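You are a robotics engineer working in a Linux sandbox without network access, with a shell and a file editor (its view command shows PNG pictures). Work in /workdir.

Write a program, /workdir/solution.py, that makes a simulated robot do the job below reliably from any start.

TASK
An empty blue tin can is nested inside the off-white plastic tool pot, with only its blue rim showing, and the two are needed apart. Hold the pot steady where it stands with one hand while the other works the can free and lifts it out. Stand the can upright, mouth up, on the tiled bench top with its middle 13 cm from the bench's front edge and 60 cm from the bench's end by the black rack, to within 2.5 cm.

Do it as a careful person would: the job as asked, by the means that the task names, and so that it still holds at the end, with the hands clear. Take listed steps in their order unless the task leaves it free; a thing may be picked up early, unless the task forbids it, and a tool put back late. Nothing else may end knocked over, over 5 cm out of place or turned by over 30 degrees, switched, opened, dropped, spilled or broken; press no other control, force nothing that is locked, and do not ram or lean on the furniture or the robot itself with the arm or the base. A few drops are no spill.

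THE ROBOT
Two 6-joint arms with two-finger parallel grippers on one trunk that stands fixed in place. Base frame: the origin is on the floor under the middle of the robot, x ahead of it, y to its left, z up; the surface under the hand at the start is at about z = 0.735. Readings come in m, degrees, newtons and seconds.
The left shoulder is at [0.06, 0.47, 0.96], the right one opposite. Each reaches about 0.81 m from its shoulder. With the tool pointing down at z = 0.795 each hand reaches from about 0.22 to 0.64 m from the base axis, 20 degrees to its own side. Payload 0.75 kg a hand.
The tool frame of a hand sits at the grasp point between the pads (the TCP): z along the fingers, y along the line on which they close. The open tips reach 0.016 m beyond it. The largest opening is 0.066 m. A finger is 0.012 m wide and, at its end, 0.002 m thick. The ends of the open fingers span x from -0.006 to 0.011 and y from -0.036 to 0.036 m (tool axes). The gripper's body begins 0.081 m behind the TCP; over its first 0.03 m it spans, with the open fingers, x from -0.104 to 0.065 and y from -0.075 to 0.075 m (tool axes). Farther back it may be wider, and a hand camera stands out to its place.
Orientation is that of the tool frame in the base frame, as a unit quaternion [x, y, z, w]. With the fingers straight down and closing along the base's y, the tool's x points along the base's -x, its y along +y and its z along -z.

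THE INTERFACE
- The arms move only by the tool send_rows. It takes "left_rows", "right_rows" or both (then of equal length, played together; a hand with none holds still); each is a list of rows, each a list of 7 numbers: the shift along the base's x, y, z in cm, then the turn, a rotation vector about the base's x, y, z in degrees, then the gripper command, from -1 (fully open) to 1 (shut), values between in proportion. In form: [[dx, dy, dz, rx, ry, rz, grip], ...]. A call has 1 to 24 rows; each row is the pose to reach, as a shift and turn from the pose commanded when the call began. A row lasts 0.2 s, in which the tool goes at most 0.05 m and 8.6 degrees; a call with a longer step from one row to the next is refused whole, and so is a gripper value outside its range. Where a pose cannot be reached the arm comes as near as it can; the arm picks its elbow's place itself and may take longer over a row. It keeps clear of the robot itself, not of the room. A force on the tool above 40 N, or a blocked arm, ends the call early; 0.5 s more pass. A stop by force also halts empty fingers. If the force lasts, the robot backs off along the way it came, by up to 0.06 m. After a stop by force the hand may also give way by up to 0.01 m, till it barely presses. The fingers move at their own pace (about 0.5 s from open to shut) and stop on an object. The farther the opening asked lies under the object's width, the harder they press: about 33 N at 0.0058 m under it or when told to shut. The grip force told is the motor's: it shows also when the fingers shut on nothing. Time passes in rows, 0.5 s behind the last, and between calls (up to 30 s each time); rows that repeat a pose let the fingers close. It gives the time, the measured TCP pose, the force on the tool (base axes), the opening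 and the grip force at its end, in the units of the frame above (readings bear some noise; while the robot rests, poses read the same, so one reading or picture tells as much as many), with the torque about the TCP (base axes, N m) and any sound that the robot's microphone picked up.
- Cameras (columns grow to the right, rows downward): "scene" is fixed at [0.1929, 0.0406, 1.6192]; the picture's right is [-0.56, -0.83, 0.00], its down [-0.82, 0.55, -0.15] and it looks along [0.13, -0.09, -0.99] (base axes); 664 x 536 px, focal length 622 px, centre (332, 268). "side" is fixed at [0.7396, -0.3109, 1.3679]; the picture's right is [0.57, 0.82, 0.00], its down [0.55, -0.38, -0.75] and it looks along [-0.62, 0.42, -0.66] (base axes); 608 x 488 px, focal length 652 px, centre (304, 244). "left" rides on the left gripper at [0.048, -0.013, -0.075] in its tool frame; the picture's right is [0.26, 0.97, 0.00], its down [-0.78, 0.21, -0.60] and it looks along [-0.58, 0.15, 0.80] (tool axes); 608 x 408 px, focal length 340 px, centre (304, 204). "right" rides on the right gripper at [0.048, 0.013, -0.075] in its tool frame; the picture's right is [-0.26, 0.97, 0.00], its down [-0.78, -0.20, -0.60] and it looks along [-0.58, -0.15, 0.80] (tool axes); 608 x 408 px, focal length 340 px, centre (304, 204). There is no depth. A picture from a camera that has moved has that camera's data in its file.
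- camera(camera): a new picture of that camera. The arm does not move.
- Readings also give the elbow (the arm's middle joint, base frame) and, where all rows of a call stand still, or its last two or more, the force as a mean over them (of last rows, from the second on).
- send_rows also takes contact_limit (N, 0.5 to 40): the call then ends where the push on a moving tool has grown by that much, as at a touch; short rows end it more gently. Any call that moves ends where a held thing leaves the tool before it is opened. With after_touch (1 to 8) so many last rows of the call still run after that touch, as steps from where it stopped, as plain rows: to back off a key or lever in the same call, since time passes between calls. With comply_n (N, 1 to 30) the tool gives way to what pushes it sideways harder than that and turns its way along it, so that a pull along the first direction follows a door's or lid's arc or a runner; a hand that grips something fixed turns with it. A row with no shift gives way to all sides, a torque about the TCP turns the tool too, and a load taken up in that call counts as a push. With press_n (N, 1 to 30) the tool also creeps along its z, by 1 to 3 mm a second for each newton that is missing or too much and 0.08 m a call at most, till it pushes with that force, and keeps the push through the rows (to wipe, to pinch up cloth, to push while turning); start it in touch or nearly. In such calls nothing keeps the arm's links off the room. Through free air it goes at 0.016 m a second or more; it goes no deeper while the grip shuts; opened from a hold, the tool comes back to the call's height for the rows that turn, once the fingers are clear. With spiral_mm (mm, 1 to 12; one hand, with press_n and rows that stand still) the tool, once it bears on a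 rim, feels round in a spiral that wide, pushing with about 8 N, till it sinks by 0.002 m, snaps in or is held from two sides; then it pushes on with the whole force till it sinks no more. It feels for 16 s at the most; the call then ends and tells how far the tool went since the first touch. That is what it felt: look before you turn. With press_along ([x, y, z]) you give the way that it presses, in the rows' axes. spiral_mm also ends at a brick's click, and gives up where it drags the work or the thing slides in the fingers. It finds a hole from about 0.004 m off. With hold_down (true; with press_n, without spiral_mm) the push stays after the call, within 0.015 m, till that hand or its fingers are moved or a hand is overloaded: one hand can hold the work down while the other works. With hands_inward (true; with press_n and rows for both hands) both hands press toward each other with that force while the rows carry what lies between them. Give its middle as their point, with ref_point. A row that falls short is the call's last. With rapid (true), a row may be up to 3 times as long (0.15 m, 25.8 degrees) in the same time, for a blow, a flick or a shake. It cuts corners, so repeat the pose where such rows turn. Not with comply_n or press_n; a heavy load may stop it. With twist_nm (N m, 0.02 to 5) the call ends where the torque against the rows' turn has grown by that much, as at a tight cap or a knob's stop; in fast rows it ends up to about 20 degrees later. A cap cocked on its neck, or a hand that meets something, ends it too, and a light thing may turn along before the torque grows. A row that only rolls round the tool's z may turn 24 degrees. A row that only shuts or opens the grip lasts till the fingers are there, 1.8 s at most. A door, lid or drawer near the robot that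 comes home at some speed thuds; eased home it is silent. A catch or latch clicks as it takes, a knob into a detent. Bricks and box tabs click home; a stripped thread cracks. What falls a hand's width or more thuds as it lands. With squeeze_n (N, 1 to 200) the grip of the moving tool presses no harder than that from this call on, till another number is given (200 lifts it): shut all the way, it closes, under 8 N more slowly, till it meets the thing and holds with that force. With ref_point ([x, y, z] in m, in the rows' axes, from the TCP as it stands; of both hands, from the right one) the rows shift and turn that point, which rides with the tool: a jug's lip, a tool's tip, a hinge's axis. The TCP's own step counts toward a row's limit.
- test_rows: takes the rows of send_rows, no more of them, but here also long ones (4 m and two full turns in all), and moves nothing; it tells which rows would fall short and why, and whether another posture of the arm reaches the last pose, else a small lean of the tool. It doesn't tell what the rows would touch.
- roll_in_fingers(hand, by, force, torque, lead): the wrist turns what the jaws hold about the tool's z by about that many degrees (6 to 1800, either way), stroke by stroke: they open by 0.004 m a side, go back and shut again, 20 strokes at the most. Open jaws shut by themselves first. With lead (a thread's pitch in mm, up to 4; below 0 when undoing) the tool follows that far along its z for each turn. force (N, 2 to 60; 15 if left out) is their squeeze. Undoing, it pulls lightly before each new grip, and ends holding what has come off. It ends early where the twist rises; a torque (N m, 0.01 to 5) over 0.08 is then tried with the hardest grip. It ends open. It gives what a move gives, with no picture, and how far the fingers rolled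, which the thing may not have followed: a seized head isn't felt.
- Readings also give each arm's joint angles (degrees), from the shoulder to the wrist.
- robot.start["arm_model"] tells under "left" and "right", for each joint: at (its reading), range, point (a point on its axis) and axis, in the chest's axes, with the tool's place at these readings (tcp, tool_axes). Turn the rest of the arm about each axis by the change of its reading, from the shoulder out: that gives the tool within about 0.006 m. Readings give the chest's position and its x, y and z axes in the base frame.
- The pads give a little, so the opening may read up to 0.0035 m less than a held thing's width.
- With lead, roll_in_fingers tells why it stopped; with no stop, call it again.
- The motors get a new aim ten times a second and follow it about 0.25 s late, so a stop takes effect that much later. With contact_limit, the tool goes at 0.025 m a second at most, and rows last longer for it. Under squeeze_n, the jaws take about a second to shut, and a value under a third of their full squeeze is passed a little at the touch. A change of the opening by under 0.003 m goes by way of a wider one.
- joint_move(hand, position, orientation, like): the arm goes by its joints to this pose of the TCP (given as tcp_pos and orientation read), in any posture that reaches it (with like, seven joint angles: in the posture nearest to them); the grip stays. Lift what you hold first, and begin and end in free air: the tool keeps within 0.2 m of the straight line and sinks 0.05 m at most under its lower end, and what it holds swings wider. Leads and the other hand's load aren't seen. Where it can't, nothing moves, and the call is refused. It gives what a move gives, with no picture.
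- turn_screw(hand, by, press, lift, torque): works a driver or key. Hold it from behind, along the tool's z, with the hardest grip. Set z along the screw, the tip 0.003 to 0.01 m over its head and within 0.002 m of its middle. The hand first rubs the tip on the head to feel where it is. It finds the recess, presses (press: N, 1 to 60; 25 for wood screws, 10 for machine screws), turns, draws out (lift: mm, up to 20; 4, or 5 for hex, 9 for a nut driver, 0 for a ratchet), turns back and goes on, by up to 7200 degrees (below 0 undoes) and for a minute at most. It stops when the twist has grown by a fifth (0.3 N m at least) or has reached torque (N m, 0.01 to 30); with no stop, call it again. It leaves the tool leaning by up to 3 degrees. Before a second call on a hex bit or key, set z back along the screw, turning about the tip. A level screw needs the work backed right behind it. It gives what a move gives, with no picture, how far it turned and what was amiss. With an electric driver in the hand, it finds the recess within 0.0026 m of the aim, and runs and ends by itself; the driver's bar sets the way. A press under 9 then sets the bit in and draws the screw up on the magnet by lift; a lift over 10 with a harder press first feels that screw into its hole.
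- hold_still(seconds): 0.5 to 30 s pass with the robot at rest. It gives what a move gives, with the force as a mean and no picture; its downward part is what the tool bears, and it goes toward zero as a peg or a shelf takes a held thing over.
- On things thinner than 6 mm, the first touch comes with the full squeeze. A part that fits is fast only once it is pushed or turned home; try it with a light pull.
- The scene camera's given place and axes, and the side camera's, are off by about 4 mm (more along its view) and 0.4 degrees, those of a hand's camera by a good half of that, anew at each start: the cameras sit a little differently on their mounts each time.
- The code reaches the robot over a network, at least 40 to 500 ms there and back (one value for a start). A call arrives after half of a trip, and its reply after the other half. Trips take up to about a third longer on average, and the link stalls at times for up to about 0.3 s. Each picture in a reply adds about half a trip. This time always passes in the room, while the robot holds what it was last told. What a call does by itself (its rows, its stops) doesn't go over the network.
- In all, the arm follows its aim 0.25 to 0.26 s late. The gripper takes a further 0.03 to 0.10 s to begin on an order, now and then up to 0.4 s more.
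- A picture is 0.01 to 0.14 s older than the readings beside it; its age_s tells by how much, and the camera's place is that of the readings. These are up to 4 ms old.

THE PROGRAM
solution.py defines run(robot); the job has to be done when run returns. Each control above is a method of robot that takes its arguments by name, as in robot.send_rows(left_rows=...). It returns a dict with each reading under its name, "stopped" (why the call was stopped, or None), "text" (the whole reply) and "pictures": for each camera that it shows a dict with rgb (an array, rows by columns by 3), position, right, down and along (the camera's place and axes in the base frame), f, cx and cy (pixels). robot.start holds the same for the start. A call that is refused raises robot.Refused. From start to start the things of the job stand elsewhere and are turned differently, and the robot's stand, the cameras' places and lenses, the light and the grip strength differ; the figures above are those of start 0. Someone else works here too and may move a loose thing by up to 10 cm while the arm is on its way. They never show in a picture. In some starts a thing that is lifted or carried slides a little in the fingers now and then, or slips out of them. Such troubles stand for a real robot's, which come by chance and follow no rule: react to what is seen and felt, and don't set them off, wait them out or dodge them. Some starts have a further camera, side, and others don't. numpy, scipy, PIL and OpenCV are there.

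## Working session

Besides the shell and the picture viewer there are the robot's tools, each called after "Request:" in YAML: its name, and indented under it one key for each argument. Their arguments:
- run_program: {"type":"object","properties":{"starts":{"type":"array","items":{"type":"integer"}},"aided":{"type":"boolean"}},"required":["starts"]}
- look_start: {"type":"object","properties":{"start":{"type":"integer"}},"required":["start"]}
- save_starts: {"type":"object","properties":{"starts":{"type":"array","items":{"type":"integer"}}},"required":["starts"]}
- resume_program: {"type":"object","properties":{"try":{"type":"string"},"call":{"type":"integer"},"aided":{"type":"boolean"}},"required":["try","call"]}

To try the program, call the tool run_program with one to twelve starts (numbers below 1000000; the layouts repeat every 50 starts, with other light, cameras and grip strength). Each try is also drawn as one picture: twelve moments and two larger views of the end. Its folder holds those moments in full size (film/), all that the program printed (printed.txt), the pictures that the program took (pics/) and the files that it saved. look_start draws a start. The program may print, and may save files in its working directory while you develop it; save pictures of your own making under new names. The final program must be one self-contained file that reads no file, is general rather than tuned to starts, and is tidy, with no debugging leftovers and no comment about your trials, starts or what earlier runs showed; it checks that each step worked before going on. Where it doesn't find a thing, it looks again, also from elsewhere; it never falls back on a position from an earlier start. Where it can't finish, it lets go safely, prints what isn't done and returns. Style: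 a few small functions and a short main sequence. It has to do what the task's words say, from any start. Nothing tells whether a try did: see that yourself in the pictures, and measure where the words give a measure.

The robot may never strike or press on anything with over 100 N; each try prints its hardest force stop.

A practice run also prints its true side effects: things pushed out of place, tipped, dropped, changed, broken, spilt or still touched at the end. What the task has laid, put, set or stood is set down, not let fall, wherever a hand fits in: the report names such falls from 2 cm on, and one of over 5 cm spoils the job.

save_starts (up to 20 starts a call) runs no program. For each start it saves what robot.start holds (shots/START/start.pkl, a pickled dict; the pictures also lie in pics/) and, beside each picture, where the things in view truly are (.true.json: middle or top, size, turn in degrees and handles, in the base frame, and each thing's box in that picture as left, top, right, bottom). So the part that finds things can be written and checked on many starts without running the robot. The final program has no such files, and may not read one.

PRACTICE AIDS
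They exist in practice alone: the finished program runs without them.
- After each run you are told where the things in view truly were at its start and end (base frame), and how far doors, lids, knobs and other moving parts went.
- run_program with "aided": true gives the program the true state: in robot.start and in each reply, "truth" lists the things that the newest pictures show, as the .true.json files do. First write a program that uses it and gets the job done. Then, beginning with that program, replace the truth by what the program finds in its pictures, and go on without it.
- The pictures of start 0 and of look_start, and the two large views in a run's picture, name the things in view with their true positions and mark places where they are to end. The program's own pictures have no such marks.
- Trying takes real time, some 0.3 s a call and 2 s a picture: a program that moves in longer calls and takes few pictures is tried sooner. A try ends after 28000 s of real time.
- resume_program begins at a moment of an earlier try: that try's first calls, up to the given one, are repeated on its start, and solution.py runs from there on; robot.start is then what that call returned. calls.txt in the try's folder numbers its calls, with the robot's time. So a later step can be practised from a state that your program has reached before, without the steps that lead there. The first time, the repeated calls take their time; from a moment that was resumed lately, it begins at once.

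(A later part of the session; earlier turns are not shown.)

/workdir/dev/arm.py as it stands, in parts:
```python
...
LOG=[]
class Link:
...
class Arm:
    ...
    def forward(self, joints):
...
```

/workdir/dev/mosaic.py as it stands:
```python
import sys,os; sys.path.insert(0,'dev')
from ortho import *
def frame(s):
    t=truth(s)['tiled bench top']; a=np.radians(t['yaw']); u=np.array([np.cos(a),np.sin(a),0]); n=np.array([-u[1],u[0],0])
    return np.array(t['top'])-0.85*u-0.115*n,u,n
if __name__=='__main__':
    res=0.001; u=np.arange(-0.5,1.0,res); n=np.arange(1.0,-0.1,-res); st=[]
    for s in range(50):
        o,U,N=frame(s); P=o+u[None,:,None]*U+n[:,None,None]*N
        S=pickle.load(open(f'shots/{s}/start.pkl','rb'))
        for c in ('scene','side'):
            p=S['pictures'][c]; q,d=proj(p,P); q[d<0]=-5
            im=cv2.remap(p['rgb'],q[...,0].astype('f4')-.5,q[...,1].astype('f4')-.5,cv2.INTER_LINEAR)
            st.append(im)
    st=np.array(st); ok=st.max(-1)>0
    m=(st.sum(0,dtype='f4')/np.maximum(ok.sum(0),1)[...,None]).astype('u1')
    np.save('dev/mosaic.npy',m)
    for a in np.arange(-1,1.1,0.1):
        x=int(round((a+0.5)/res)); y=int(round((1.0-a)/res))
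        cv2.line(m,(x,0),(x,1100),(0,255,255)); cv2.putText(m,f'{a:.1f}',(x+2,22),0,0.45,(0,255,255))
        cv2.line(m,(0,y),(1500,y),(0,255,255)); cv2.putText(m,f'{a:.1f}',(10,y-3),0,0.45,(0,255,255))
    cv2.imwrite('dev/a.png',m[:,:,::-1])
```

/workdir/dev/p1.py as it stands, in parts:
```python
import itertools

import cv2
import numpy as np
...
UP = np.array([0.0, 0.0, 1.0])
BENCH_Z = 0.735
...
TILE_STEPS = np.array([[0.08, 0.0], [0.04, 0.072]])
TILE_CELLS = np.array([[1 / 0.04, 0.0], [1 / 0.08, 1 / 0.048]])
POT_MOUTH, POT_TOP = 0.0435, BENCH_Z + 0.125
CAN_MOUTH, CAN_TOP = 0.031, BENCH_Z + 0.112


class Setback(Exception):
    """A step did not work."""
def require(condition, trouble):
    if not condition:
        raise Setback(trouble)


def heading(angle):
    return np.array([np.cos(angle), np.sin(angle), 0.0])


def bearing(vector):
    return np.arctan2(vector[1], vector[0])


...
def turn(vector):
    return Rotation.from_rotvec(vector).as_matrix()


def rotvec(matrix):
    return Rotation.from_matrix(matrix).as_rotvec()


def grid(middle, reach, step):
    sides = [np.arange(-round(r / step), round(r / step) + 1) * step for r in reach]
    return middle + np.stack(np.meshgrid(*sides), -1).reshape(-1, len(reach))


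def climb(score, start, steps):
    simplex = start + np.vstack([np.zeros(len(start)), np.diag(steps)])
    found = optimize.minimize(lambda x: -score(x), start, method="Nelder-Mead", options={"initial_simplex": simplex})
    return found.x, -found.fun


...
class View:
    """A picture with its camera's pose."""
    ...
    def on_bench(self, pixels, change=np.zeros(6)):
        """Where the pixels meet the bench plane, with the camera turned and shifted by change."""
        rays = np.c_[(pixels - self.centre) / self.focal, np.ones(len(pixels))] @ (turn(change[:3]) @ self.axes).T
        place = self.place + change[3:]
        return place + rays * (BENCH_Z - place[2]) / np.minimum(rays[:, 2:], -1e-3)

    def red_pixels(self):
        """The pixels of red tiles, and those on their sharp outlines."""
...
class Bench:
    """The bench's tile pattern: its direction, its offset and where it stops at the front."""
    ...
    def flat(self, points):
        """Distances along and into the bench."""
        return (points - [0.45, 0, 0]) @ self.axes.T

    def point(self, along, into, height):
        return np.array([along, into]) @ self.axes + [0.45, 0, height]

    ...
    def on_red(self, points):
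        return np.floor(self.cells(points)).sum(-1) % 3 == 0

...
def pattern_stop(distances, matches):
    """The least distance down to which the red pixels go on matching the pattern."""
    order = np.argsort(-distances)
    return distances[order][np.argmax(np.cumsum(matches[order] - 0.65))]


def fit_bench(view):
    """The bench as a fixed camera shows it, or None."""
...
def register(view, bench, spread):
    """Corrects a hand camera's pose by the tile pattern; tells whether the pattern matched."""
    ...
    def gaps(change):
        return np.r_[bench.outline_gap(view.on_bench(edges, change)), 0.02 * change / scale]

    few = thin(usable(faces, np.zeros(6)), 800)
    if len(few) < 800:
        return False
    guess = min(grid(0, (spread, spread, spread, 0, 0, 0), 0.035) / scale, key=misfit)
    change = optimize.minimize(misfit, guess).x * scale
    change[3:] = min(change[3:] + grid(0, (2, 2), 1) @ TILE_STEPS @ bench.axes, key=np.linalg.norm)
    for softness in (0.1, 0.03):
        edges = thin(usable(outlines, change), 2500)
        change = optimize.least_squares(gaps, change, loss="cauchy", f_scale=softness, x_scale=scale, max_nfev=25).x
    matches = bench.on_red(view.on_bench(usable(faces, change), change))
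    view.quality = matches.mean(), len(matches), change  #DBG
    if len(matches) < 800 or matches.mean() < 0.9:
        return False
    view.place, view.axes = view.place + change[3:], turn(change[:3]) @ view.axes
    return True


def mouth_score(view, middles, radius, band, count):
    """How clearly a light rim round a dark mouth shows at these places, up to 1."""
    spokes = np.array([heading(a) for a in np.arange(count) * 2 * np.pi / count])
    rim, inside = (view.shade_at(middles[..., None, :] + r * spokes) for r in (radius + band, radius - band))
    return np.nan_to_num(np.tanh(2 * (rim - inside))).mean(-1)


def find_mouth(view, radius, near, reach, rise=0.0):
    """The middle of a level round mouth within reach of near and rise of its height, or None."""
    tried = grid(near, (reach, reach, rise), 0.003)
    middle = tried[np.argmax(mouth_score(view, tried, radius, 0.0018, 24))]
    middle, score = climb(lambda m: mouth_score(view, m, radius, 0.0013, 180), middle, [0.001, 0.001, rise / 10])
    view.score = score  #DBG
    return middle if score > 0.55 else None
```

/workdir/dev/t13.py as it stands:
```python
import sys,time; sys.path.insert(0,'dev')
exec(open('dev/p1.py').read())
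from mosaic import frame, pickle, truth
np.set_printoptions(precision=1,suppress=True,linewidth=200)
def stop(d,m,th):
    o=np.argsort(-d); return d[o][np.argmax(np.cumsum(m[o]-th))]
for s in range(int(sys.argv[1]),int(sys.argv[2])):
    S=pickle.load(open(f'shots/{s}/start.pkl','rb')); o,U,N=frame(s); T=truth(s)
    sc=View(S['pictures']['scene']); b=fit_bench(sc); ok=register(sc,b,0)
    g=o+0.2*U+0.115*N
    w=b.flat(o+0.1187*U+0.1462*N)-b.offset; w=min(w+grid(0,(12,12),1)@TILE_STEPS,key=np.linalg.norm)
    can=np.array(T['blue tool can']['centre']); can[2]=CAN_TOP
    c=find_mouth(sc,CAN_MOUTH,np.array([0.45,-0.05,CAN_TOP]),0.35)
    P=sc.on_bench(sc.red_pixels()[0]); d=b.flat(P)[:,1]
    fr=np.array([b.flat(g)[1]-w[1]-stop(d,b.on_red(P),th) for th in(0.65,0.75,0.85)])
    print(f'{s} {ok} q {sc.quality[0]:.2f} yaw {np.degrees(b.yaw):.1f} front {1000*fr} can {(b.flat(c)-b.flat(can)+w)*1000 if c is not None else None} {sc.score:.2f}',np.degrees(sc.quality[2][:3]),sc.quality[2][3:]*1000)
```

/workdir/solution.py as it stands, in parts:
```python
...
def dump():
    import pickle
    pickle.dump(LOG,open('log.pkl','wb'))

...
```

```bash
cd /workdir && python3 - <<'EOF'
s=open('dev/p1.py').read()
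s=s.replace("matches[order] - 0.65","matches[order] - 0.75")
a=s.index("def find_mouth")
s=s[:a]+'''def find_mouth(view, radius, near, reach, rise=0.0):
    """The middle of a level round mouth within reach of near and rise of its height, or None."""

    def refine(start, band):
        return climb(lambda middle: mouth_score(view, middle, radius, band, 180), start, [0.001, 0.001, rise / 10])

    tried = grid(near, (reach, reach, rise), 0.003)
    likeliest = tried[np.argsort(mouth_score(view, tried, radius, 0.0018, 24))[-12:]]
    middle, score = max((refine(start, 0.0013) for start in likeliest), key=lambda found: found[1])
    view.score = score  #DBG
    pixel = np.linalg.norm(middle - view.place) / view.focal
    return refine(middle, 1.2 * pixel)[0] if score > 0.55 else None
'''
s=s.replace("    if len(matches) < 800 or matches.mean() < 0.9:","    if len(matches) < 800 or matches.mean() < 0.85 or np.abs(change / scale).max() > 4:")
s=s.replace('options={"initial_simplex": simplex})','options={"initial_simplex": simplex, "fatol": 1e-3})')
open('dev/p1.py','w').write(s)
EOF
sed -i 's/; ok=register(sc,b,0)//; s/{ok} q {sc.quality\[0\]:.2f} //; s/,np.degrees(sc.quality\[2\]\[:3\]),sc.quality\[2\]\[3:\]\*1000//' dev/t13.py
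(python3 dev/t13.py 0 25 > /tmp/a & python3 dev/t13.py 25 50 > /tmp/b; wait); paste /tmp/a /tmp/b
cat > dev/t7.py <<'EOF'
import sys,pickle,time,glob,json; sys.path.insert(0,'dev')
exec(open('dev/p1.py').read())
from mosaic import frame
np.set_printoptions(precision=1,suppress=True,linewidth=200)
for d in sys.argv[1:]:
    s=int(d.split('start')[1]); LOG=pickle.load(open(d+'/log.pkl','rb')); o,U,N=frame(s%50)
    B=Bench(bearing(U),0,0); B.offset=B.flat(o+0.1187*U+0.1462*N); B.front=B.flat(o)[1]-0.015
    for i,(name,arg,rep) in enumerate(LOG):
        if name!='camera' or arg['camera'] not in('left','right'): continue
        T={t['name']:t for t in rep['truth']}
        v=View(rep['pictures'][arg['camera']]); v.quality=None; ok=register(v,B,0.14)
        out=f"{d} {i} {arg['camera']} {ok} h {v.place[2]-0.735:.3f}"
        if v.quality: ch=v.quality[2]; out+=f' {np.degrees(ch[:3])} {ch[3:]*1000} q {v.quality[0]:.2f} {v.quality[1]}'
        for nm,r in(('white tool pot',POT_MOUTH),('blue tool can',CAN_MOUTH)):
            if nm not in T: continue
            p=np.array(T[nm]['centre']); p[2]=T[nm]['foot_top_z'][1]
            m=find_mouth(v,r,p+[0.004,0.003,0.003],0.03,0.012); out+=f' {nm[-3:]} {(m-p)*1000 if m is not None else None} {v.score:.2f}'
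        print(out)
EOF
python3 dev/t7.py runs/010_start0 runs/009_start0 runs/008_start0
```

```text
0 yaw -44.6 front [129.5 129.5 129.5] can [0.3 1.8] 0.82	25 yaw -44.6 front [128.6 128.6 128.6] can [0.6 1.3] 0.92
1 yaw -44.5 front [129.1 128.8 128.8] can [-0.4  2.9] 0.88	26 yaw -44.3 front [124.3 124.3 124.3] can [-2.   8.2] 0.74
2 yaw -44.8 front [128.4 128.2 128.2] can [-1.5  4.4] 0.70	27 yaw -44.7 front [127.6 127.6 127.6] can [-0.9  3.6] 0.82
3 yaw -45.5 front [131.8 131.4 131.1] can [ 0.1 -3.2] 0.82	28 yaw -45.2 front [128.2 126.9 126.9] can [0.1 1.3] 0.67
4 yaw -45.2 front [128.3 127.8 126.9] can [0.1 1.7] 0.75	29 yaw -44.9 front [130.7 129.5 129.5] can [1.9 0.8] 0.85
5 yaw -44.6 front [125.8 125.8 125.8] can [1.  4.1] 0.71	30 yaw -44.7 front [131.2 131.1 129.5] can [2.8 2.6] 0.91
6 yaw -45.1 front [132.2 131.3 130.5] can [ 1.6 -3. ] 0.63	31 yaw -45.5 front [130.2 130.2 130.2] can [ 1.2 -0.5] 0.90
7 yaw -45.0 front [130.6 130.2 130.2] can [ 0.2 -1.1] 0.79	32 yaw -45.3 front [128.2 128.  127.7] can [-1.2  2.2] 0.68
8 yaw -44.8 front [131.2 131.2 131.2] can [1.5 1.2] 0.87	33 yaw -45.1 front [132.8 132.6 132.6] can [0.1 1. ] 0.92
9 yaw -45.5 front [148.8 148.8 148.8] can [ 1.6 -0.7] 0.80	34 yaw -44.9 front [132.8 129.3 123.3] can [-0.3 -0.9] 0.78
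10 yaw -45.2 front [127.4 127.4 126.7] can [-0.   2.3] 0.89	35 yaw -44.8 front [128.3 128.3 128.3] can [-0.1  4.3] 0.87
11 yaw -44.9 front [138.2 138.2 138.2] can [0.  0.2] 0.88	36 yaw -44.4 front [126.7 126.7 126.7] can [-2.9  6.1] 0.84
12 yaw -45.1 front [128.6 128.6 128.6] can [-0.2 -1.1] 0.88	37 yaw -45.0 front [128.5 128.1 128.1] can [0.8 1.4] 0.81
13 yaw -45.6 front [130.6 130.6 130.6] can [-1.1 -3.7] 0.83	38 yaw -45.6 front [130.4 130.4 130.4] can [1.  1.4] 0.91
14 yaw -44.9 front [132.8 132.8 132.8] can [0.  2.3] 0.85	39 yaw -45.2 front [130.5 130.  130. ] can [1.3 0.7] 0.93
15 yaw -45.2 front [127.8 127.8 127.8] can [-1.9  0.5] 0.88	40 yaw -45.3 front [129.  128.7 128.3] can [-0.5  0.1] 0.84
16 yaw -45.0 front [131.2 131.2 130.6] can [ 0.9 -1.2] 0.76	41 yaw -45.5 front [125.6 125.6 124.9] can [ 1.3 -1.9] 0.90
17 yaw -44.9 front [132.7 132.7 132.7] can [0.5 0.6] 0.84	42 yaw -45.4 front [130.9 130.6 129.4] can [-1.3 -2. ] 0.76
18 yaw -45.4 front [130.  129.6 128.5] can [ 0.1 -0.6] 0.79	43 yaw -44.9 front [130.1 130.1 130.1] can [1.7 0.7] 0.86
19 yaw -45.2 front [130.1 130.1 130.1] can [ 0.  -1.4] 0.84	44 yaw -45.2 front [126.6 126.6 126.4] can [-1.8  3.4] 0.80
20 yaw -45.2 front [129.6 129.6 129.6] can [0.  0.9] 0.91	45 yaw -44.8 front [129.3 129.3 129.3] can [1.5 4.6] 0.84
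21 yaw -45.2 front [129.  129.  128.7] can [-1.3 -0.3] 0.72	46 yaw -90.0 front [129.5 129.5 129.5] can [1.2 1.8] 0.83
22 yaw -45.2 front [129.5 129.5 129.5] can [0.9 1.1] 0.94	47 yaw -45.2 front [129.2 129.2 128.6] can [-0.7  2.2] 0.92
23 yaw -44.7 front [128.9 128.3 128.3] can [0.5 2.9] 0.86	48 yaw -90.0 front [130.3 130.3 130.3] can [0.4 1.5] 0.89
24 yaw -44.6 front [127.1 127.1 127.1] can [-0.6  3.5] 0.88	49 yaw -44.6 front [131.1 130.5 130.5] can [-0.3  2.9] 0.84
runs/010_start0 2 left True h 0.263 [1.1 0.4 3.7] [18.8 17.5  0.7] q 0.99 28380 pot [-0.2  1.1  0. ] 0.87 can [ 0.5 -0.3 -2.2] 0.99
runs/010_start0 5 left True h 0.224 [1.  0.4 4.3] [21.8 17.8  4.4] q 0.99 22360 pot [1.3 2.1 2.2] 0.99 can [2.3 1.2 0.6] 0.99
runs/010_start0 8 left True h 0.178 [1.4 0.6 4.2] [22.9 17.7  4.9] q 1.00 24835 pot None 0.44 can [2.6 0.3 0.8] 0.55
runs/010_start0 10 left True h 0.173 [1.1 0.1 4. ] [22.2 18.5  1.5] q 0.99 21524 pot None 0.49 can [ 1.9  1.1 -0.7] 0.63
runs/010_start0 16 left False h 0.169 [1.4 0.2 4.3] [ -2.1 -63.5   3.2] q 1.00 16366 pot None 0.36 can None 0.46
runs/010_start0 18 right True h 0.307 [-2.7  1.8  0.5] [ 4.9  3.  -6.3] q 0.99 15195 pot [1.8 0.8 0.7] 0.99 can [ 1.5  1.5 -1.7] 0.94
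runs/010_start0 22 right True h 0.250 [-2.1  1.7  0.8] [ 1.5  2.4 -6.7] q 0.99 15941 pot [0.9 0.3 0.7] 0.88 can [ 0.7  1.1 -0.9] 0.94
runs/010_start0 28 right True h 0.204 [-2.1  1.4  0.9] [ 0.4  4.1 -5.4] q 0.99 8867 pot None 0.46 can [ 1.3  1.7 -0.8] 0.63
runs/010_start0 31 right True h 0.209 [-2.6  1.9  1. ] [ 2.   5.6 -5.1] q 0.98 10743 pot [1.9 2.4 1.9] 0.56 can [1.8 2.2 0.8] 0.71
runs/010_start0 37 right True h 0.340 [-2.4  1.2  0.3] [ 3.2  4.7 -7.6] q 0.99 19108 pot None 0.36 can [ 1.9  3.1 -1.3] 0.74
runs/009_start0 2 left True h 0.272 [1.2 0.6 3.1] [15.6 15.6 -1.9] q 0.99 25044 pot [-0.9  0.6 -1.2] 0.92 can [-0.4 -0.5 -3.4] 0.99
runs/009_start0 7 left True h 0.277 [1.2 0.8 3.1] [17.2 14.9 -0.4] q 0.99 21459 pot [-0.6  0.4 -0.2] 0.99 can [ 0.2 -0.4 -2.5] 0.99
runs/009_start0 12 left True h 0.213 [1.1 0.4 3.6] [19.9 16.9  2.1] q 0.99 20168 pot [0.8 1.8 0.7] 0.65 can [ 1.7  0.7 -1.1] 0.88
runs/009_start0 17 left True h 0.176 [1.2 1.3 3.7] [23.7 16.8  5.5] q 0.99 28924 pot None 0.26 can None 0.28
runs/009_start0 22 left True h 0.145 [0.8 0.5 4. ] [21.1 18.3  1. ] q 1.00 30739 pot None 0.06 can None 0.06
runs/009_start0 27 left False h 0.130 [13.5 -6.7  3.4] [  8.1  -8.8 -14.2] q 0.84 29793 pot None 0.00 can None 0.00
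runs/009_start0 33 left False h 0.129 [2.3 0.1 4.3] [ -1.  -65.3  -1. ] q 0.99 10186 pot None 0.00 can None 0.00
runs/009_start0 39 left True h 0.174 [1.1 0.5 4. ] [21.3 16.9  8.6] q 0.99 20112 pot None 0.04 can None 0.06
runs/008_start0 3 right True h 0.310 [-3.  -0.  -0.8] [ 6.3  2.6 -1. ] q 0.98 28530 pot [ 1.6  2.8 -0. ] 0.68 can [ 1.6  3.1 -2.6] 0.94
runs/008_start0 8 right True h 0.291 [-2.7 -0.2 -0.5] [ 5.4  0.7 -1.9] q 0.99 26395 pot [ 0.9  1.7 -0.3] 0.68 can [ 1.1  2.2 -2.5] 0.88
runs/008_start0 13 right True h 0.247 [-3.1  0.2 -0.7] [ 5.6  1.2 -0.5] q 0.99 23850 pot [-0.5  1.1  0.5] 0.69 can [-0.1  1.7 -1.1] 0.73
runs/008_start0 18 right True h 0.226 [-3.2  0.2 -0.7] [ 5.2  0.9 -0.9] q 0.99 19991 pot [-0.6  1.4  0.2] 0.66 can [-0.3  1.9 -1.1] 0.71
runs/008_start0 23 right True h 0.217 [-3.2  0.2 -0.6] [ 5.4  1.1 -0.9] q 0.99 18412 pot [-0.6  1.4  0. ] 0.65 can [-0.2  2.1 -1.2] 0.68
runs/008_start0 28 right True h 0.208 [-3.1  0.2 -0.5] [ 5.5  0.4 -1.1] q 0.99 16012 pot [-0.3  1.2  0.1] 0.64 can [ 0.   1.8 -1. ] 0.64
runs/008_start0 33 right True h 0.201 [-2.9  0.2 -0.4] [ 5.9 -0.3 -1. ] q 0.99 13213 pot [-0.9  1.2  0. ] 0.64 can [ 0.3  0.7 -1. ] 0.62
runs/008_start0 35 right True h 0.197 [-3.1  0.3 -0.5] [ 5.5 -0.5 -0.4] q 0.99 10354 pot [-0.7  0.3  0.7] 0.62 can [ 0.3  0.6 -0.2] 0.64
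runs/008_start0 37 right True h 0.197 [-3.   0.3 -0.3] [ 6.2 -0.7 -0.3] q 0.99 10386 pot [0.  0.1 0.3] 0.60 can [ 0.5  0.8 -0.8] 0.63
runs/008_start0 43 right True h 0.343 [-3.   0.1 -1.1] [ 5.2  1.4 -1. ] q 0.99 19094 pot None 0.29 can [ 1.1 -0.3 -1.9] 0.63
```

```bash
cd /workdir && python3 - <<'EOF'
import pickle,numpy as np,sys
sys.path.insert(0,'dev')
Z=[]
for s in range(50):
    S=pickle.load(open(f'shots/{s}/start.pkl','rb')); Z.append(np.r_[S['left_tcp_pos'],S['right_tcp_pos']])
Z=np.array(Z); print(Z.min(0),Z.max(0))
exec(open('dev/vis.py').read()); exec(open('dev/arm.py').read())
class Rb: start=S
R=Arm(Link(Rb),'right')
for e in (2,5,10,15,20,25,30,35,40):
    q=np.radians([0,30,0,e,0,0,0]); p,A,_=R.forward(q); print(e,np.linalg.norm(p-0.2*A[:,2]-R.pivots[1]).round(4))
print(S['arm_model']['left']); print([k for k in S])
EOF
```

```text
[ 0.2874  0.0214  0.9508  0.2809 -0.3868  0.951 ] [ 0.465   0.3214  1.055   0.4666 -0.0718  1.0605]
2 0.6037
5 0.6047
10 0.6056
15 0.6053
20 0.6038
25 0.6012
30 0.5975
35 0.5926
40 0.5866
{'at': [47.55, 34.79, 0.0, 58.97, 0.06, 87.09, 47.53], 'range': [[-175.0, 175.0], [-104.0, 70.0], [0.0, 0.0], [2.0, 178.0], [-175.0, 175.0], [-105.0, 126.0], [-175.0, 175.0]], 'point': [[0.06, 0.47, -0.048], [0.06, 0.47, 0.0], [0.06, 0.47, 0.0], [0.2085, 0.3076, 0.2124], [0.3432, 0.1604, 0.1993], [0.4106, 0.0867, 0.1928], [0.4094, 0.0878, 0.088]], 'axis': [[0.0, 0.0, -1.0], [0.7379, 0.6749, 0.0], [0.0, 0.0, 0.0], [0.7379, 0.6749, 0.0], [-0.6735, 0.7363, 0.0655], [0.7378, 0.675, -0.001], [0.0108, -0.0103, 0.9999]], 'slides': [False, False, False, False, False, False, False], 'tcp': [0.4085, 0.0888, -0.007], 'tool_axes': [[-1.0, -0.0005, 0.01], [-0.0004, 0.9999, 0.0103], [-0.01, 0.0103, -0.9999]]}
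['stopped', 'text', 'clock', 'left_tcp_pos', 'left_orientation', 'left_wrist_force', 'left_torque', 'left_finger_gap', 'left_gripper_force', 'left_joint angles', 'left_elbow', 'right_tcp_pos', 'right_orientation', 'right_wrist_force', 'right_torque', 'right_finger_gap', 'right_gripper_force', 'right_joint angles', 'right_elbow', 'chest position', 'chest axes', 'pictures', 'arm_model']
```

```bash
cd /workdir && python3 - <<'EOF'
s=open('dev/p1.py').read()
s=s.replace('''    return distances[order][np.argmax(np.cumsum(matches[order] - 0.75))]''','''    gains = np.cumsum(matches[order] - 0.75)
    return distances[order][np.argmax(gains > gains.max() - 5)]''')
s=s.replace('''    change[3:] = min(change[3:] + grid(0, (2, 2), 1) @ TILE_STEPS @ bench.axes, key=np.linalg.norm)
    for softness in (0.1, 0.03):
''','''    for softness in (0.1, 0.03):
        change[3:] = min(change[3:] + grid(0, (2, 2), 1) @ TILE_STEPS @ bench.axes, key=np.linalg.norm)
''')
s=s.replace('''POT_MOUTH, POT_TOP = 0.0435, BENCH_Z + 0.125
CAN_MOUTH, CAN_TOP = 0.031, BENCH_Z + 0.112
''','''OPEN = 0.066

Vessel = namedtuple("Vessel", "name mouth top grip_depth")
POT = Vessel("pot", 0.0435, BENCH_Z + 0.125, 0.016)
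CAN = Vessel("can", 0.031, BENCH_Z + 0.11, 0.0)
''').replace("import itertools\n","import itertools\nfrom collections import namedtuple\n")
s=s.replace('''def mouth_score(''','''def fit_end(view, bench):
    """How far along the bench its tiles stop at the rack's end, or None if no straight end shows."""
    points = view.on_bench(view.red_pixels()[0])
    points = points[(bench.flat(points)[:, 1] > bench.front) & (np.linalg.norm(points - view.place, axis=1) < 1)]
    (along, into), matches = bench.flat(points).T, bench.on_red(points)
    end = pattern_stop(along, matches)
    last = into[matches & (along < end + 0.008)]
    view.last = len(last), np.percentile(last, [10, 90]), end  #DBG
    return end if len(last) > 50 and np.ptp(np.percentile(last, [10, 90])) > 0.12 else None


def mouth_score(''')
open('dev/p1.py','w').write(s)
EOF
cat > dev/p2.py <<'EOF'


# Moving


def hand_axes(azimuth, lean):
    """Tool axes that lean from straight down toward azimuth, with the camera on the upper side."""
    z = np.sin(lean) * heading(azimuth) - np.cos(lean) * UP
    y = heading(azimuth - np.pi / 2)
    return np.column_stack([np.cross(y, z), y, z])


class Arm:
    """One arm. It learns how far each joint's aim must lead, and where its camera shows it to be."""

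    def __init__(self, robot, name):
        self.robot, self.name, self.reply = robot, name, robot.start
        model, chest = robot.start["arm_model"][name], np.array(robot.start["chest position"])
        self.real = np.ptp(model["range"], axis=1) > 0
        self.rest, self.limits = np.radians(model["at"])[self.real], np.radians(model["range"])[self.real].T
        self.limits += np.radians([[5, 5, 22, 5, 5, 5], [-5] * 6])
        self.pivots, self.hinges = (model["point"] + chest)[self.real], np.array(model["axis"])[self.real]
        self.rest_place, self.rest_axes = model["tcp"] + chest, turn(rotvec(np.transpose(model["tool_axes"])))
        self.shoulder = self.pivots[1]
        self.aim, self.grip = self.joints(), -1.0
        self.sag_and_play = np.radians([[0, -1.2, 0.2, 0, 0, 0], [0.2, 1.2, 0.5, 0.1, 0.15, 0.05]]).T
        self.doubt = np.tile(np.eye(2), (6, 1, 1))
        self.shift, self.twist = np.zeros(3), np.eye(3)

    def reading(self, key):
        return np.array(self.reply[f"{self.name}_{key}"])

    def read_pose(self):
        return self.reading("tcp_pos"), Rotation.from_quat(self.reading("orientation")).as_matrix()

    def pose(self):
        place, axes = self.read_pose()
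        return place + self.shift, self.twist @ axes

    def joints(self):
        return self.solve(*self.read_pose(), np.radians(self.reading("joint angles"))[self.real], bounded=False)

    def forward(self, joints):
        spin, slide = np.eye(3), np.zeros(3)
        for pivot, step in zip(self.pivots, turn(self.hinges * (joints - self.rest)[:, None])):
            spin, slide = spin @ step, slide + spin @ (pivot - step @ pivot)
        return spin @ self.rest_place + slide, spin @ self.rest_axes

    def miss(self, joints, place, axes):
        at, facing = self.forward(joints)
        return np.r_[at - place, 0.04 * rotvec(facing @ axes.T)]

    def solve(self, place, axes, seed, bounded=True):
        """The joints nearest to a pose; beyond reach the place comes before the orientation."""
        bounds = self.limits if bounded else (-np.inf, np.inf)
        return optimize.least_squares(self.miss, np.clip(seed, *bounds), bounds=bounds, args=(place, axes), gtol=1e-9, max_nfev=40).x

    def posture(self, place, axes):
        """The joints for a pose with the wrist least rolled, and how far they miss it."""
        waist = self.hinges[0, 2] * bearing(place - self.shoulder)
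        found = [self.solve(place, axes, [waist, 0.5, 1.4, first, 0.6, last]) for first, last in itertools.product((-1.8, 0, 1.8), (-1.8, 1.8))]
        best = min(found, key=lambda q: np.linalg.norm(self.miss(q, place, axes)) + 1e-4 * np.abs(q[3:]).max())
        return best, np.linalg.norm(self.miss(best, place, axes))

    def jump(self, place, axes):
        """Goes through free air by the joints."""
        self.aim = self.posture(place, axes)[0] + self.sag_and_play[:, 0]
        place, axes = self.forward(self.aim)
        like = np.zeros(len(self.real))
        like[self.real] = np.degrees(self.aim)
        self.reply = self.robot.joint_move(hand=self.name, position=place.tolist(), like=like.tolist(), orientation=Rotation.from_matrix(axes).as_quat().tolist())
        self.doubt += np.diag([1.0, 0.25])
        self.shift, self.twist = np.zeros(3), np.eye(3)
        self.check_stop()

    def check_stop(self):
        if self.reply["stopped"]:
            self.aim = self.joints() + self.sag_and_play[:, 0]
            raise Setback(f"the {self.name} arm was stopped: {self.reply['stopped']}")

    def send(self, aims):
        for first in range(0, len(aims), 24):
            start, facing = self.forward(self.aim)
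            poses = [self.forward(aim) for aim in aims[first:first + 24]]
            rows = [np.r_[100 * (p - start), np.degrees(rotvec(a @ facing.T)), self.grip].tolist() for p, a in poses]
            self.reply = self.robot.send_rows(**{f"{self.name}_rows": rows})
            self.aim = aims[first:first + 24][-1]
            self.check_stop()

    def set_gap(self, gap):
        self.grip = 1 - 2 * gap / OPEN
        self.send([self.aim])

    def move(self, place, axes, step=0.015, free=True):
        """Goes along a straight line; a joint that turns back first takes up its play."""
        held = joints = self.joints()
        start, facing = self.forward(joints)
        shift, swing = place - self.pose()[0], rotvec(self.twist.T @ axes @ facing.T)
        count = int(max(np.linalg.norm(shift) / step, np.linalg.norm(swing) / 0.07)) + 1
        aims, way, lead = [self.aim], np.zeros(6), self.aim - joints
        for share in np.arange(1, count + 1) / count:
            joints = self.solve(start + share * shift, turn(share * swing) @ facing, joints)
            moving = np.abs(joints - held) > [0.001, 0.001, 0.001, 0.006, 0.004, 0.01]
            way = np.where(moving, np.sign(joints - held), way)
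            lead = np.where(moving, self.sag_and_play[:, 0] + way * self.sag_and_play[:, 1], lead)
            if np.abs(held + lead - aims[-1]).max() > 0.015:
                aims.append(held + lead)
            held = np.where(moving, joints, held)
            aims.append(held + lead)
        self.send(aims[1:] + aims[-1:] * 2)
        if free:
            self.learn(way, np.linalg.norm(shift))

    def learn(self, way, distance):
        """A Kalman step on the sag and play of each joint that moved."""
        leads = self.aim - self.joints()
        self.doubt += np.diag([4.0, 1.0]) * (distance + 0.005)
        for joint in np.flatnonzero(way):
            weights, doubt = np.array([1, way[joint]]), self.doubt[joint]
            gain = doubt @ weights / (weights @ doubt @ weights + 0.005)
            self.sag_and_play[joint] += gain * (leads[joint] - weights @ self.sag_and_play[joint])
            doubt -= np.outer(gain, weights @ doubt)
        self.sag_and_play[:, 1] = np.maximum(self.sag_and_play[:, 1], 0)

    def settle(self, place, axes, step=0.015, within=0.002):
        for _ in range(4):
            self.move(place, axes, step)
            if np.linalg.norm(self.pose()[0] - place) < within:
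                return
        require(np.linalg.norm(self.pose()[0] - place) < within + 0.006, f"the {self.name} hand cannot get to its place")

    def bear_down(self, place, axes, lag):
        """Lowers the hand about to place until what lies under it holds it back by lag."""
        for depth in np.arange(-0.003, 0.02, 0.003):
            self.move(place - depth * UP, axes, step=0.003, free=False)
            if self.pose()[0][2] > place[2] - depth + lag:
                return
        raise Setback(f"the {self.name} hand met nothing")

    def relax(self):
        self.send([self.joints() + self.sag_and_play[:, 0]] * 2)

    def look(self, bench):
        """A picture from the hand; where the tiles show, they correct the hand's pose."""
        view = View(self.robot.camera(camera=self.name)["pictures"][self.name])
        tcp, axes = self.read_pose()[0], view.axes
        offset = view.place - tcp
        view.place, view.axes = tcp + self.shift + self.twist @ offset, self.twist @ axes
        view.registered = register(view, bench, 0.04 if self.shift.any() else 0.14)
        if view.registered:
            self.twist = view.axes @ axes.T
            self.shift = view.place - self.twist @ offset - tcp
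        return view

    def find(self, bench, vessel, near, reach):
        middle = find_mouth(self.look(bench), vessel.mouth, near, reach, rise=0.012)
        require(middle is not None, f"the {self.name} hand does not see the {vessel.name}")
        return middle
EOF
cat > dev/debug.py <<'EOF'


# ---- development hooks
import pickle, time
np.set_printoptions(precision=4, suppress=True, linewidth=220)
LOG = []
class Spy:
    def __init__(s, robot): s._r = robot; s.start = robot.start; s.Refused = robot.Refused; s.truth = robot.start.get('truth'); s.clock = 0; s.n = 0
    def __getattr__(s, name):
        def call(**k):
            r = getattr(s._r, name)(**k); LOG.append((name, k, r)); s.n += 1
            s.truth = r.get('truth', s.truth); s.clock = r.get('clock', s.clock); return r
        return call
    def things(s):
        return ' '.join('%s %s y%s t%s;' % (t['name'][-3:], t['centre'], t.get('yaw'), t.get('tilt')) for t in s.truth or [] if t['name'] in ('white tool pot', 'blue tool can'))
def _wrap(name, text):
    f = getattr(Arm, name)
    def g(self, *a, **k):
        r = None
        try:
            r = f(self, *a, **k); return r
        finally: print(f'{self.robot.n:3d} t{self.robot.clock:.0f} {self.name[0].upper()} {name}', text(self, r, *a, **k))
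    setattr(Arm, name, g)
_mm = lambda v: (np.array(v) * 1000).round(1)
_st = lambda s: f"F {s.reading('wrist_force')} gap {s.reading('finger_gap')} | {s.robot.things()}"
_wrap('move', lambda s, r, p, A, *a, **k: f"{p} err {_mm(s.pose()[0]-p)} {np.degrees(rotvec(s.pose()[1]@A.T)).round(1)} " + _st(s))
_wrap('jump', lambda s, r, p, A: f"{p} err {_mm(s.pose()[0]-p)} q {s.reading('joint angles')} lean {np.degrees(np.arccos(-A[2,2])):.0f}")
_wrap('set_gap', lambda s, r, g: f"{g} at {s.pose()[0]} " + _st(s))
_wrap('relax', lambda s, r: f"at {s.pose()[0]} " + _st(s))
def _lk(s, v, b):
    s.view = v; q = getattr(v, 'quality', (0, 0))
    return f"{v.registered} q {q[0]:.2f} {q[1]} twist {np.degrees(rotvec(s.twist)).round(1)} shift {_mm(s.shift)}"
_wrap('look', _lk)
_wrap('find', lambda s, r, b, v, near, reach: f"{v.name} {r} score {s.view.score:.2f} moved {_mm(r-near) if r is not None else None}")
_run = run
def run(robot):
    try: _run(Spy(robot))
    finally: pickle.dump(LOG, open('log.pkl', 'wb'))
EOF
cat > dev/e6.py <<'EOF'

def run(robot):
    L,R=Arm(robot,'left'),Arm(robot,'right')
    bench=fit_bench(View(robot.start['pictures']['scene']))
    u,n=bench.axes
    R.jump(R.shoulder+[0.3,0,0.1],hand_axes(np.pi,0))
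    for into,along,h,lean in ((0.25,0,0.15,0),(0.42,0,0.2,15),(0.42,-0.15,0.2,30)):
        L.jump(L.shoulder+into*n+along*u+h*UP,hand_axes(bench.yaw-np.pi/2,np.radians(lean)))
        v=L.look(bench); print(fit_end(v,bench),v.last)
    robot.camera(camera='scene')
EOF
cat dev/p1.py dev/p2.py dev/e6.py dev/debug.py > solution.py
```

```text
(no output)
```

Request:
run_program:
  starts: [0,1,46,32]
  aided: true

```text
start 0: the program ran to its end; ended at 12 s after 8 calls; force stops 0; side effects: none; picture: runs/011_start0/film.png
truly, at the start (base frame, m): white tool pot middle [0.438, -0.099, 0.798], turned -45.0 degrees; blue tool can middle [0.442, -0.103, 0.794], turned -45.0 degrees; tiled bench top top [0.813, -0.389, 0.735], turned -45.0 degrees; green carrier bag middle [0.581, 0.209, 0.762]; brown scrap board middle [0.58, 0.24, 0.746], turned -70.0 degrees; yellow scrap board middle [0.651, 0.195, 0.758], turned -13.0 degrees; key scrap board middle [0.651, 0.163, 0.746], turned -35.0 degrees
truly, at the end (base frame, m): white tool pot middle [0.438, -0.099, 0.798], turned -45.0 degrees; blue tool can middle [0.442, -0.103, 0.794], turned -45.0 degrees; tiled bench top top [0.813, -0.389, 0.735], turned -45.0 degrees
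  1 t2 R jump [ 0.3601 -0.47    1.0601] err [ 1.8  0.6 -3.1] q [  0.1 -10.6   0.  102.5   0.   88.6   0.2] lean 0
  2 t5 L jump [0.2357 0.6479 1.1101] err [ 1.   0.6 -2. ] q [-45.2 -19.5   0.  100.9  -0.1  99.    0.1] lean 0
  3 t5 L look False q 0.61 14619 twist [0. 0. 0.] shift [0. 0. 0.]
-0.2540426045621039 (2662, array([0.2614, 0.6781]), np.float64(-0.2540426045621039))
  4 t8 L jump [0.3552 0.7689 1.1601] err [-4.1 -2.6  2.1] q [-45.5  20.2   0.   41.8  -0.1 120.6  -0.2] lean 15
  5 t8 L look False q 0.59 16419 twist [0. 0. 0.] shift [0. 0. 0.]
-0.3380033316712932 (3238, array([0.4046, 0.6321]), np.float64(-0.3380033316712932))
  6 t11 L jump [0.2484 0.8743 1.1601] err [-1.2 -6.4  1.2] q [-59.   25.4   0.   34.5 -14.9 120.6 -24.5] lean 30
  7 t11 L look False q 0.56 8899 twist [0. 0. 0.] shift [0. 0. 0.]
None (1730, array([0.4471, 0.5401]), np.float64(-0.531504799925368))

start 1: the program ran to its end; ended at 11 s after 8 calls; force stops 0; side effects: none; picture: runs/011_start1/film.png
truly, at the start (base frame, m): white tool pot middle [0.434, -0.033, 0.798], turned -45.0 degrees; blue tool can middle [0.438, -0.036, 0.794], turned -45.0 degrees; tiled bench top top [0.813, -0.318, 0.735], turned -45.0 degrees; green carrier bag middle [0.581, 0.279, 0.762]; brown scrap board middle [0.58, 0.311, 0.746], turned -70.0 degrees; yellow scrap board middle [0.651, 0.266, 0.758], turned -13.0 degrees; key scrap board middle [0.651, 0.233, 0.746], turned -35.0 degrees
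truly, at the end (base frame, m): white tool pot middle [0.434, -0.033, 0.798], turned -45.0 degrees; blue tool can middle [0.438, -0.036, 0.794], turned -45.0 degrees; tiled bench top top [0.813, -0.318, 0.735], turned -45.0 degrees
  1 t2 R jump [ 0.3602 -0.4699  1.06  ] err [-0.2  0.9 -1.7] q [  0.2 -10.8   0.  102.3   0.   89.2   0.2] lean 0
  2 t5 L jump [0.2355 0.6483 1.11  ] err [ 1.7  0.4 -2.5] q [-45.3 -19.6   0.  101.    0.1  98.8   0.1] lean 0
  3 t5 L look False q 0.70 12020 twist [0. 0. 0.] shift [0. 0. 0.]
-0.4319393276193699 (4044, array([0.2739, 0.6693]), np.float64(-0.4319393276193699))
  4 t8 L jump [0.3547 0.7695 1.16  ] err [-2.4 -4.8  2.6] q [-45.3  20.    0.   42.    0.1 120.4   0.1] lean 15
  5 t8 L look False q 0.57 15364 twist [0. 0. 0.] shift [0. 0. 0.]
-0.3297743440916491 (5138, array([0.4434, 0.7356]), np.float64(-0.3297743440916491))
  6 t10 L jump [0.2478 0.8747 1.16  ] err [-1.  -5.9  1.3] q [-59.2  26.1   0.   33.3 -14.8 121.4 -24.7] lean 30
  7 t10 L look False q 0.48 9023 twist [0. 0. 0.] shift [0. 0. 0.]
-0.666327495005039 (3044, array([0.4508, 0.6747]), np.float64(-0.666327495005039))

start 46: the program ran to its end; ended at 12 s after 8 calls; force stops 0; side effects: none; picture: runs/011_start46/film.png
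truly, at the start (base frame, m): white tool pot middle [0.312, -0.08, 0.798], turned -90.0 degrees; blue tool can middle [0.312, -0.085, 0.794], turned -90.0 degrees; tiled bench top top [0.4, -0.55, 0.735], turned -90.0 degrees; green carrier bag middle [0.658, 0.037, 0.762]; brown scrap board middle [0.68, 0.06, 0.746], turned -115.0 degrees
truly, at the end (base frame, m): white tool pot middle [0.312, -0.08, 0.798], turned -90.0 degrees; blue tool can middle [0.312, -0.085, 0.794], turned -90.0 degrees; tiled bench top top [0.4, -0.55, 0.735], turned -90.0 degrees; soldering gun plug middle [0.568, -0.625, 0.773], turned -99.0 degrees; power strip switch middle [0.599, -0.63, 0.765], turned to 12.0 degrees (shut -12.0, open 12.0); soldering gun cord middle [0.628, -0.621, 0.758]
truly, parts that move: power strip switch turns from -12 (shut) to 12 (open) degrees: 12 at the start, 12 to 12 on the way, 12 at the end
  1 t2 R jump [ 0.36   -0.47    1.0601] err [-0.2  0.7 -2.1] q [  0.3 -10.8   0.  102.4  -0.2  89.1   0.4] lean 0
  2 t5 L jump [0.31   0.4698 1.1101] err [ 1.2 -1.4 -1.3] q [  0.3 -19.7   0.  100.8   0.1  98.9   0.4] lean 0
  3 t5 L look True q 0.88 23921 twist [ 2.5 -1.1 -2.7] shift [ 3.3 15.9  0.8]
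-0.7085868299784506 (1822, array([-0.1583,  0.0493]), np.float64(-0.7085868299784506))
  4 t8 L jump [0.48   0.4697 1.1601] err [-5.  -0.7  2.3] q [  0.1  20.3   0.   41.6   0.1 120.9   0.1] lean 15
  5 t8 L look False q 0.66 12210 twist [0. 0. 0.] shift [0. 0. 0.]
-0.18847942082077765 (3869, array([-0.021 ,  0.6276]), np.float64(-0.18847942082077765))
  6 t11 L jump [0.4801 0.6197 1.1601] err [-5.9 -4.3  0.3] q [-13.6  25.8   0.   33.9 -15.  121.4 -24.5] lean 30
  7 t11 L look False q 0.65 12075 twist [0. 0. 0.] shift [0. 0. 0.]
-0.2599104217792407 (4623, array([0.0048, 0.6602]), np.float64(-0.2599104217792407))

start 32: the program ran to its end; ended at 11 s after 8 calls; force stops 0; side effects: none; picture: runs/011_start32/film.png
truly, at the start (base frame, m): white tool pot middle [0.646, -0.235, 0.798], turned -45.0 degrees; blue tool can middle [0.649, -0.239, 0.794], turned -45.0 degrees; tiled bench top top [0.849, -0.424, 0.735], turned -45.0 degrees; green carrier bag middle [0.616, 0.173, 0.762]; brown scrap board middle [0.615, 0.205, 0.746], turned -70.0 degrees; yellow scrap board middle [0.686, 0.16, 0.758], turned -13.0 degrees; key scrap board middle [0.686, 0.127, 0.746], turned -35.0 degrees
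truly, at the end (base frame, m): white tool pot middle [0.646, -0.235, 0.798], turned -45.0 degrees; blue tool can middle [0.649, -0.239, 0.794], turned -45.0 degrees; tiled bench top top [0.849, -0.424, 0.735], turned -45.0 degrees
  1 t2 R jump [ 0.3599 -0.47    1.06  ] err [ 1.4  1.8 -2.2] q [  0.2 -10.7   0.  102.3   0.2  88.7   0.3] lean 0
  2 t5 L jump [0.2375 0.646  1.11  ] err [ 1.8 -1.1 -0.9] q [-44.2 -19.8   0.  100.9  -0.1  99.    0.2] lean 0
  3 t5 L look False q 0.62 12220 twist [0. 0. 0.] shift [0. 0. 0.]
-0.2501120050596307 (6380, array([0.294 , 0.6616]), np.float64(-0.2501120050596307))
  4 t8 L jump [0.3582 0.7656 1.16  ] err [-2.3 -3.9  1.8] q [-44.6  20.4   0.   41.6  -0.1 120.8  -0.1] lean 15
  5 t8 L look False q 0.56 14702 twist [0. 0. 0.] shift [0. 0. 0.]
-0.23110576712392272 (8138, array([0.4359, 0.6791]), np.float64(-0.23110576712392272))
  6 t10 L jump [0.2527 0.8722 1.16  ] err [-1.6 -7.2  0.3] q [-58.4  25.5   0.   34.5 -14.8 120.9 -24.5] lean 30
  7 t10 L look False q 0.38 7694 twist [0. 0. 0.] shift [0. 0. 0.]
-0.5472687705417442 (3511, array([0.4451, 0.5938]), np.float64(-0.5472687705417442))
```

```bash
cd /workdir && python3 - <<'EOF'
import cv2,glob,numpy as np
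rows=[]
for s in (0,46,32):
    fs=[f for f in sorted(glob.glob(f'runs/011_start{s}/pics/*.png')) if '/000' not in f]
    rows.append(np.hstack([cv2.resize(cv2.imread(f),(456,306)) for f in fs]))
cv2.imwrite('dev/a.png',np.vstack(rows))
EOF
```

```text
(no output)
```

View /workdir/dev/a.png

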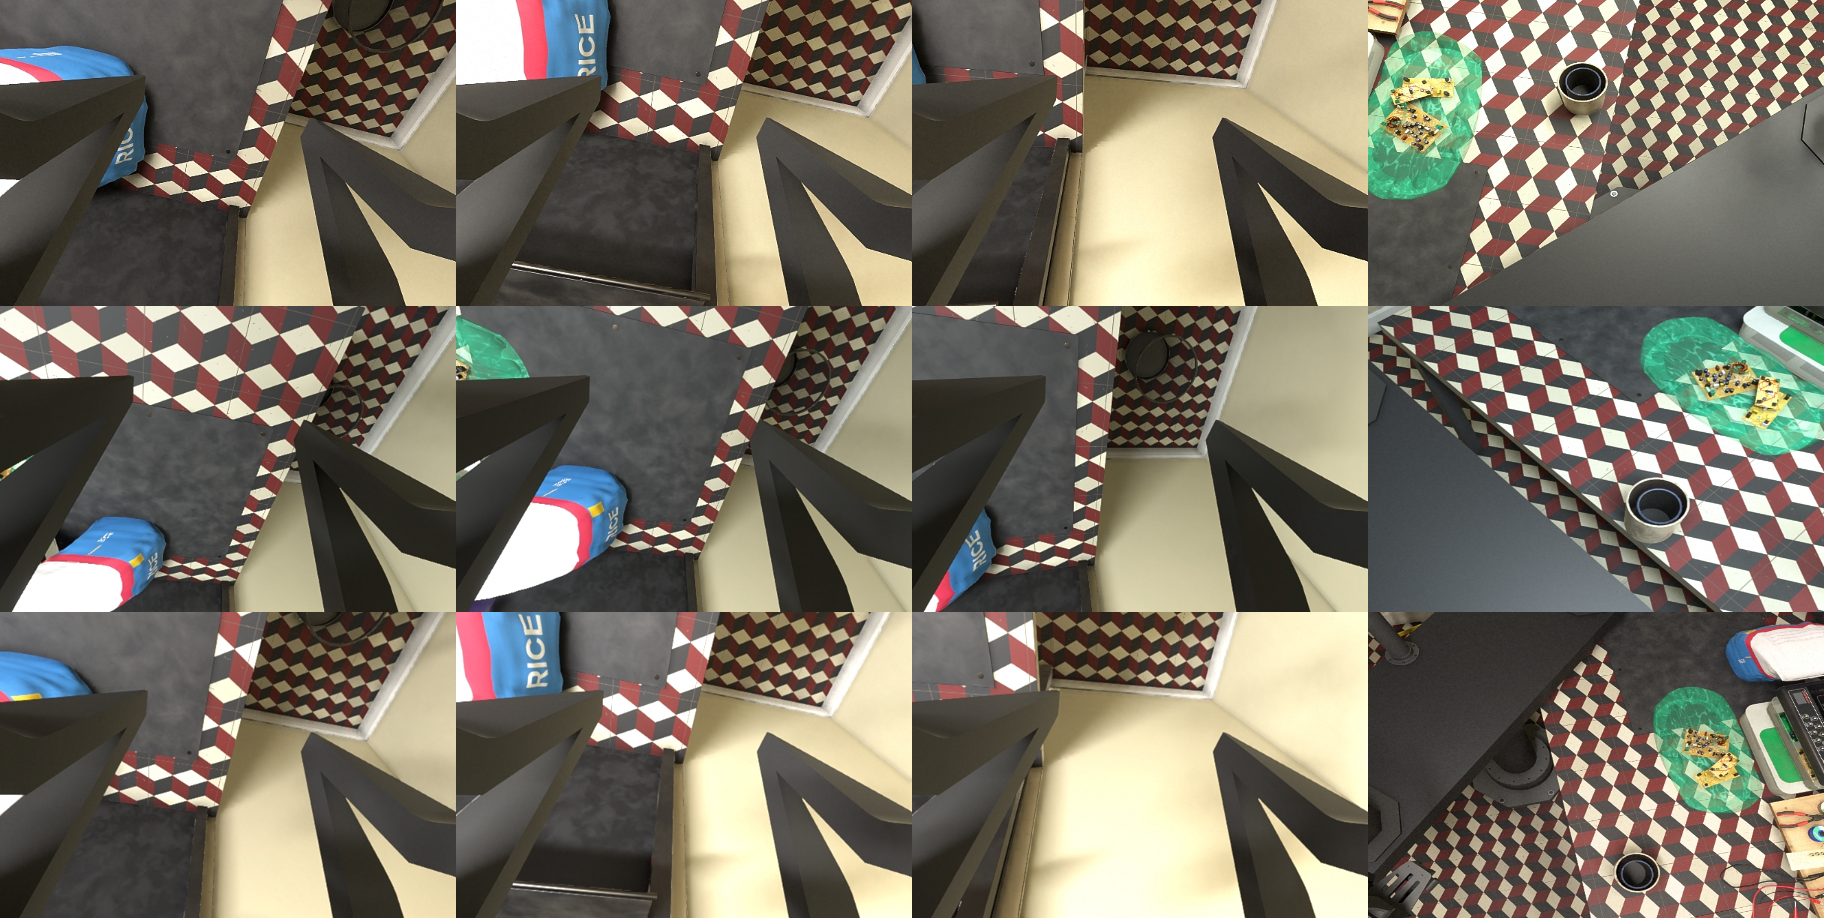

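```bash
cd /workdir && cat > dev/e6.py <<'EOF'

def run(robot):
    L,R=Arm(robot,'left'),Arm(robot,'right')
    bench=fit_bench(View(robot.start['pictures']['scene']))
    u,n=bench.axes
    R.jump(R.shoulder+[0.3,0,0.1],hand_axes(np.pi,0))
    a0=bench.flat(L.shoulder)[0]
    for into,along,h,lean,az in ((0.30,0.35,0.2,10,-25),(0.40,0.35,0.2,10,-15),(0.25,0.3,0.25,15,-40),(0.35,0.25,0.25,20,-30)):
        L.jump(bench.point(a0+along,bench.front+into,0.96+h),hand_axes(bench.yaw+np.radians(az),np.radians(lean)))
        v=L.look(bench); e=fit_end(v,bench); print('END',e,v.last)
        if e is not None:
            t=next(t for t in robot.start['truth'] if t['name']=='tiled bench top'); g=np.array(t['top'])-0.65*heading(np.radians(t['yaw']))
            print('goal err',(bench.flat(bench.point(e+0.6,bench.front+0.13,0))-bench.flat(g))*1000)
    robot.camera(camera='scene')
EOF
cat dev/p1.py dev/p2.py dev/e6.py dev/debug.py > solution.py
```

```text
(no output)
```

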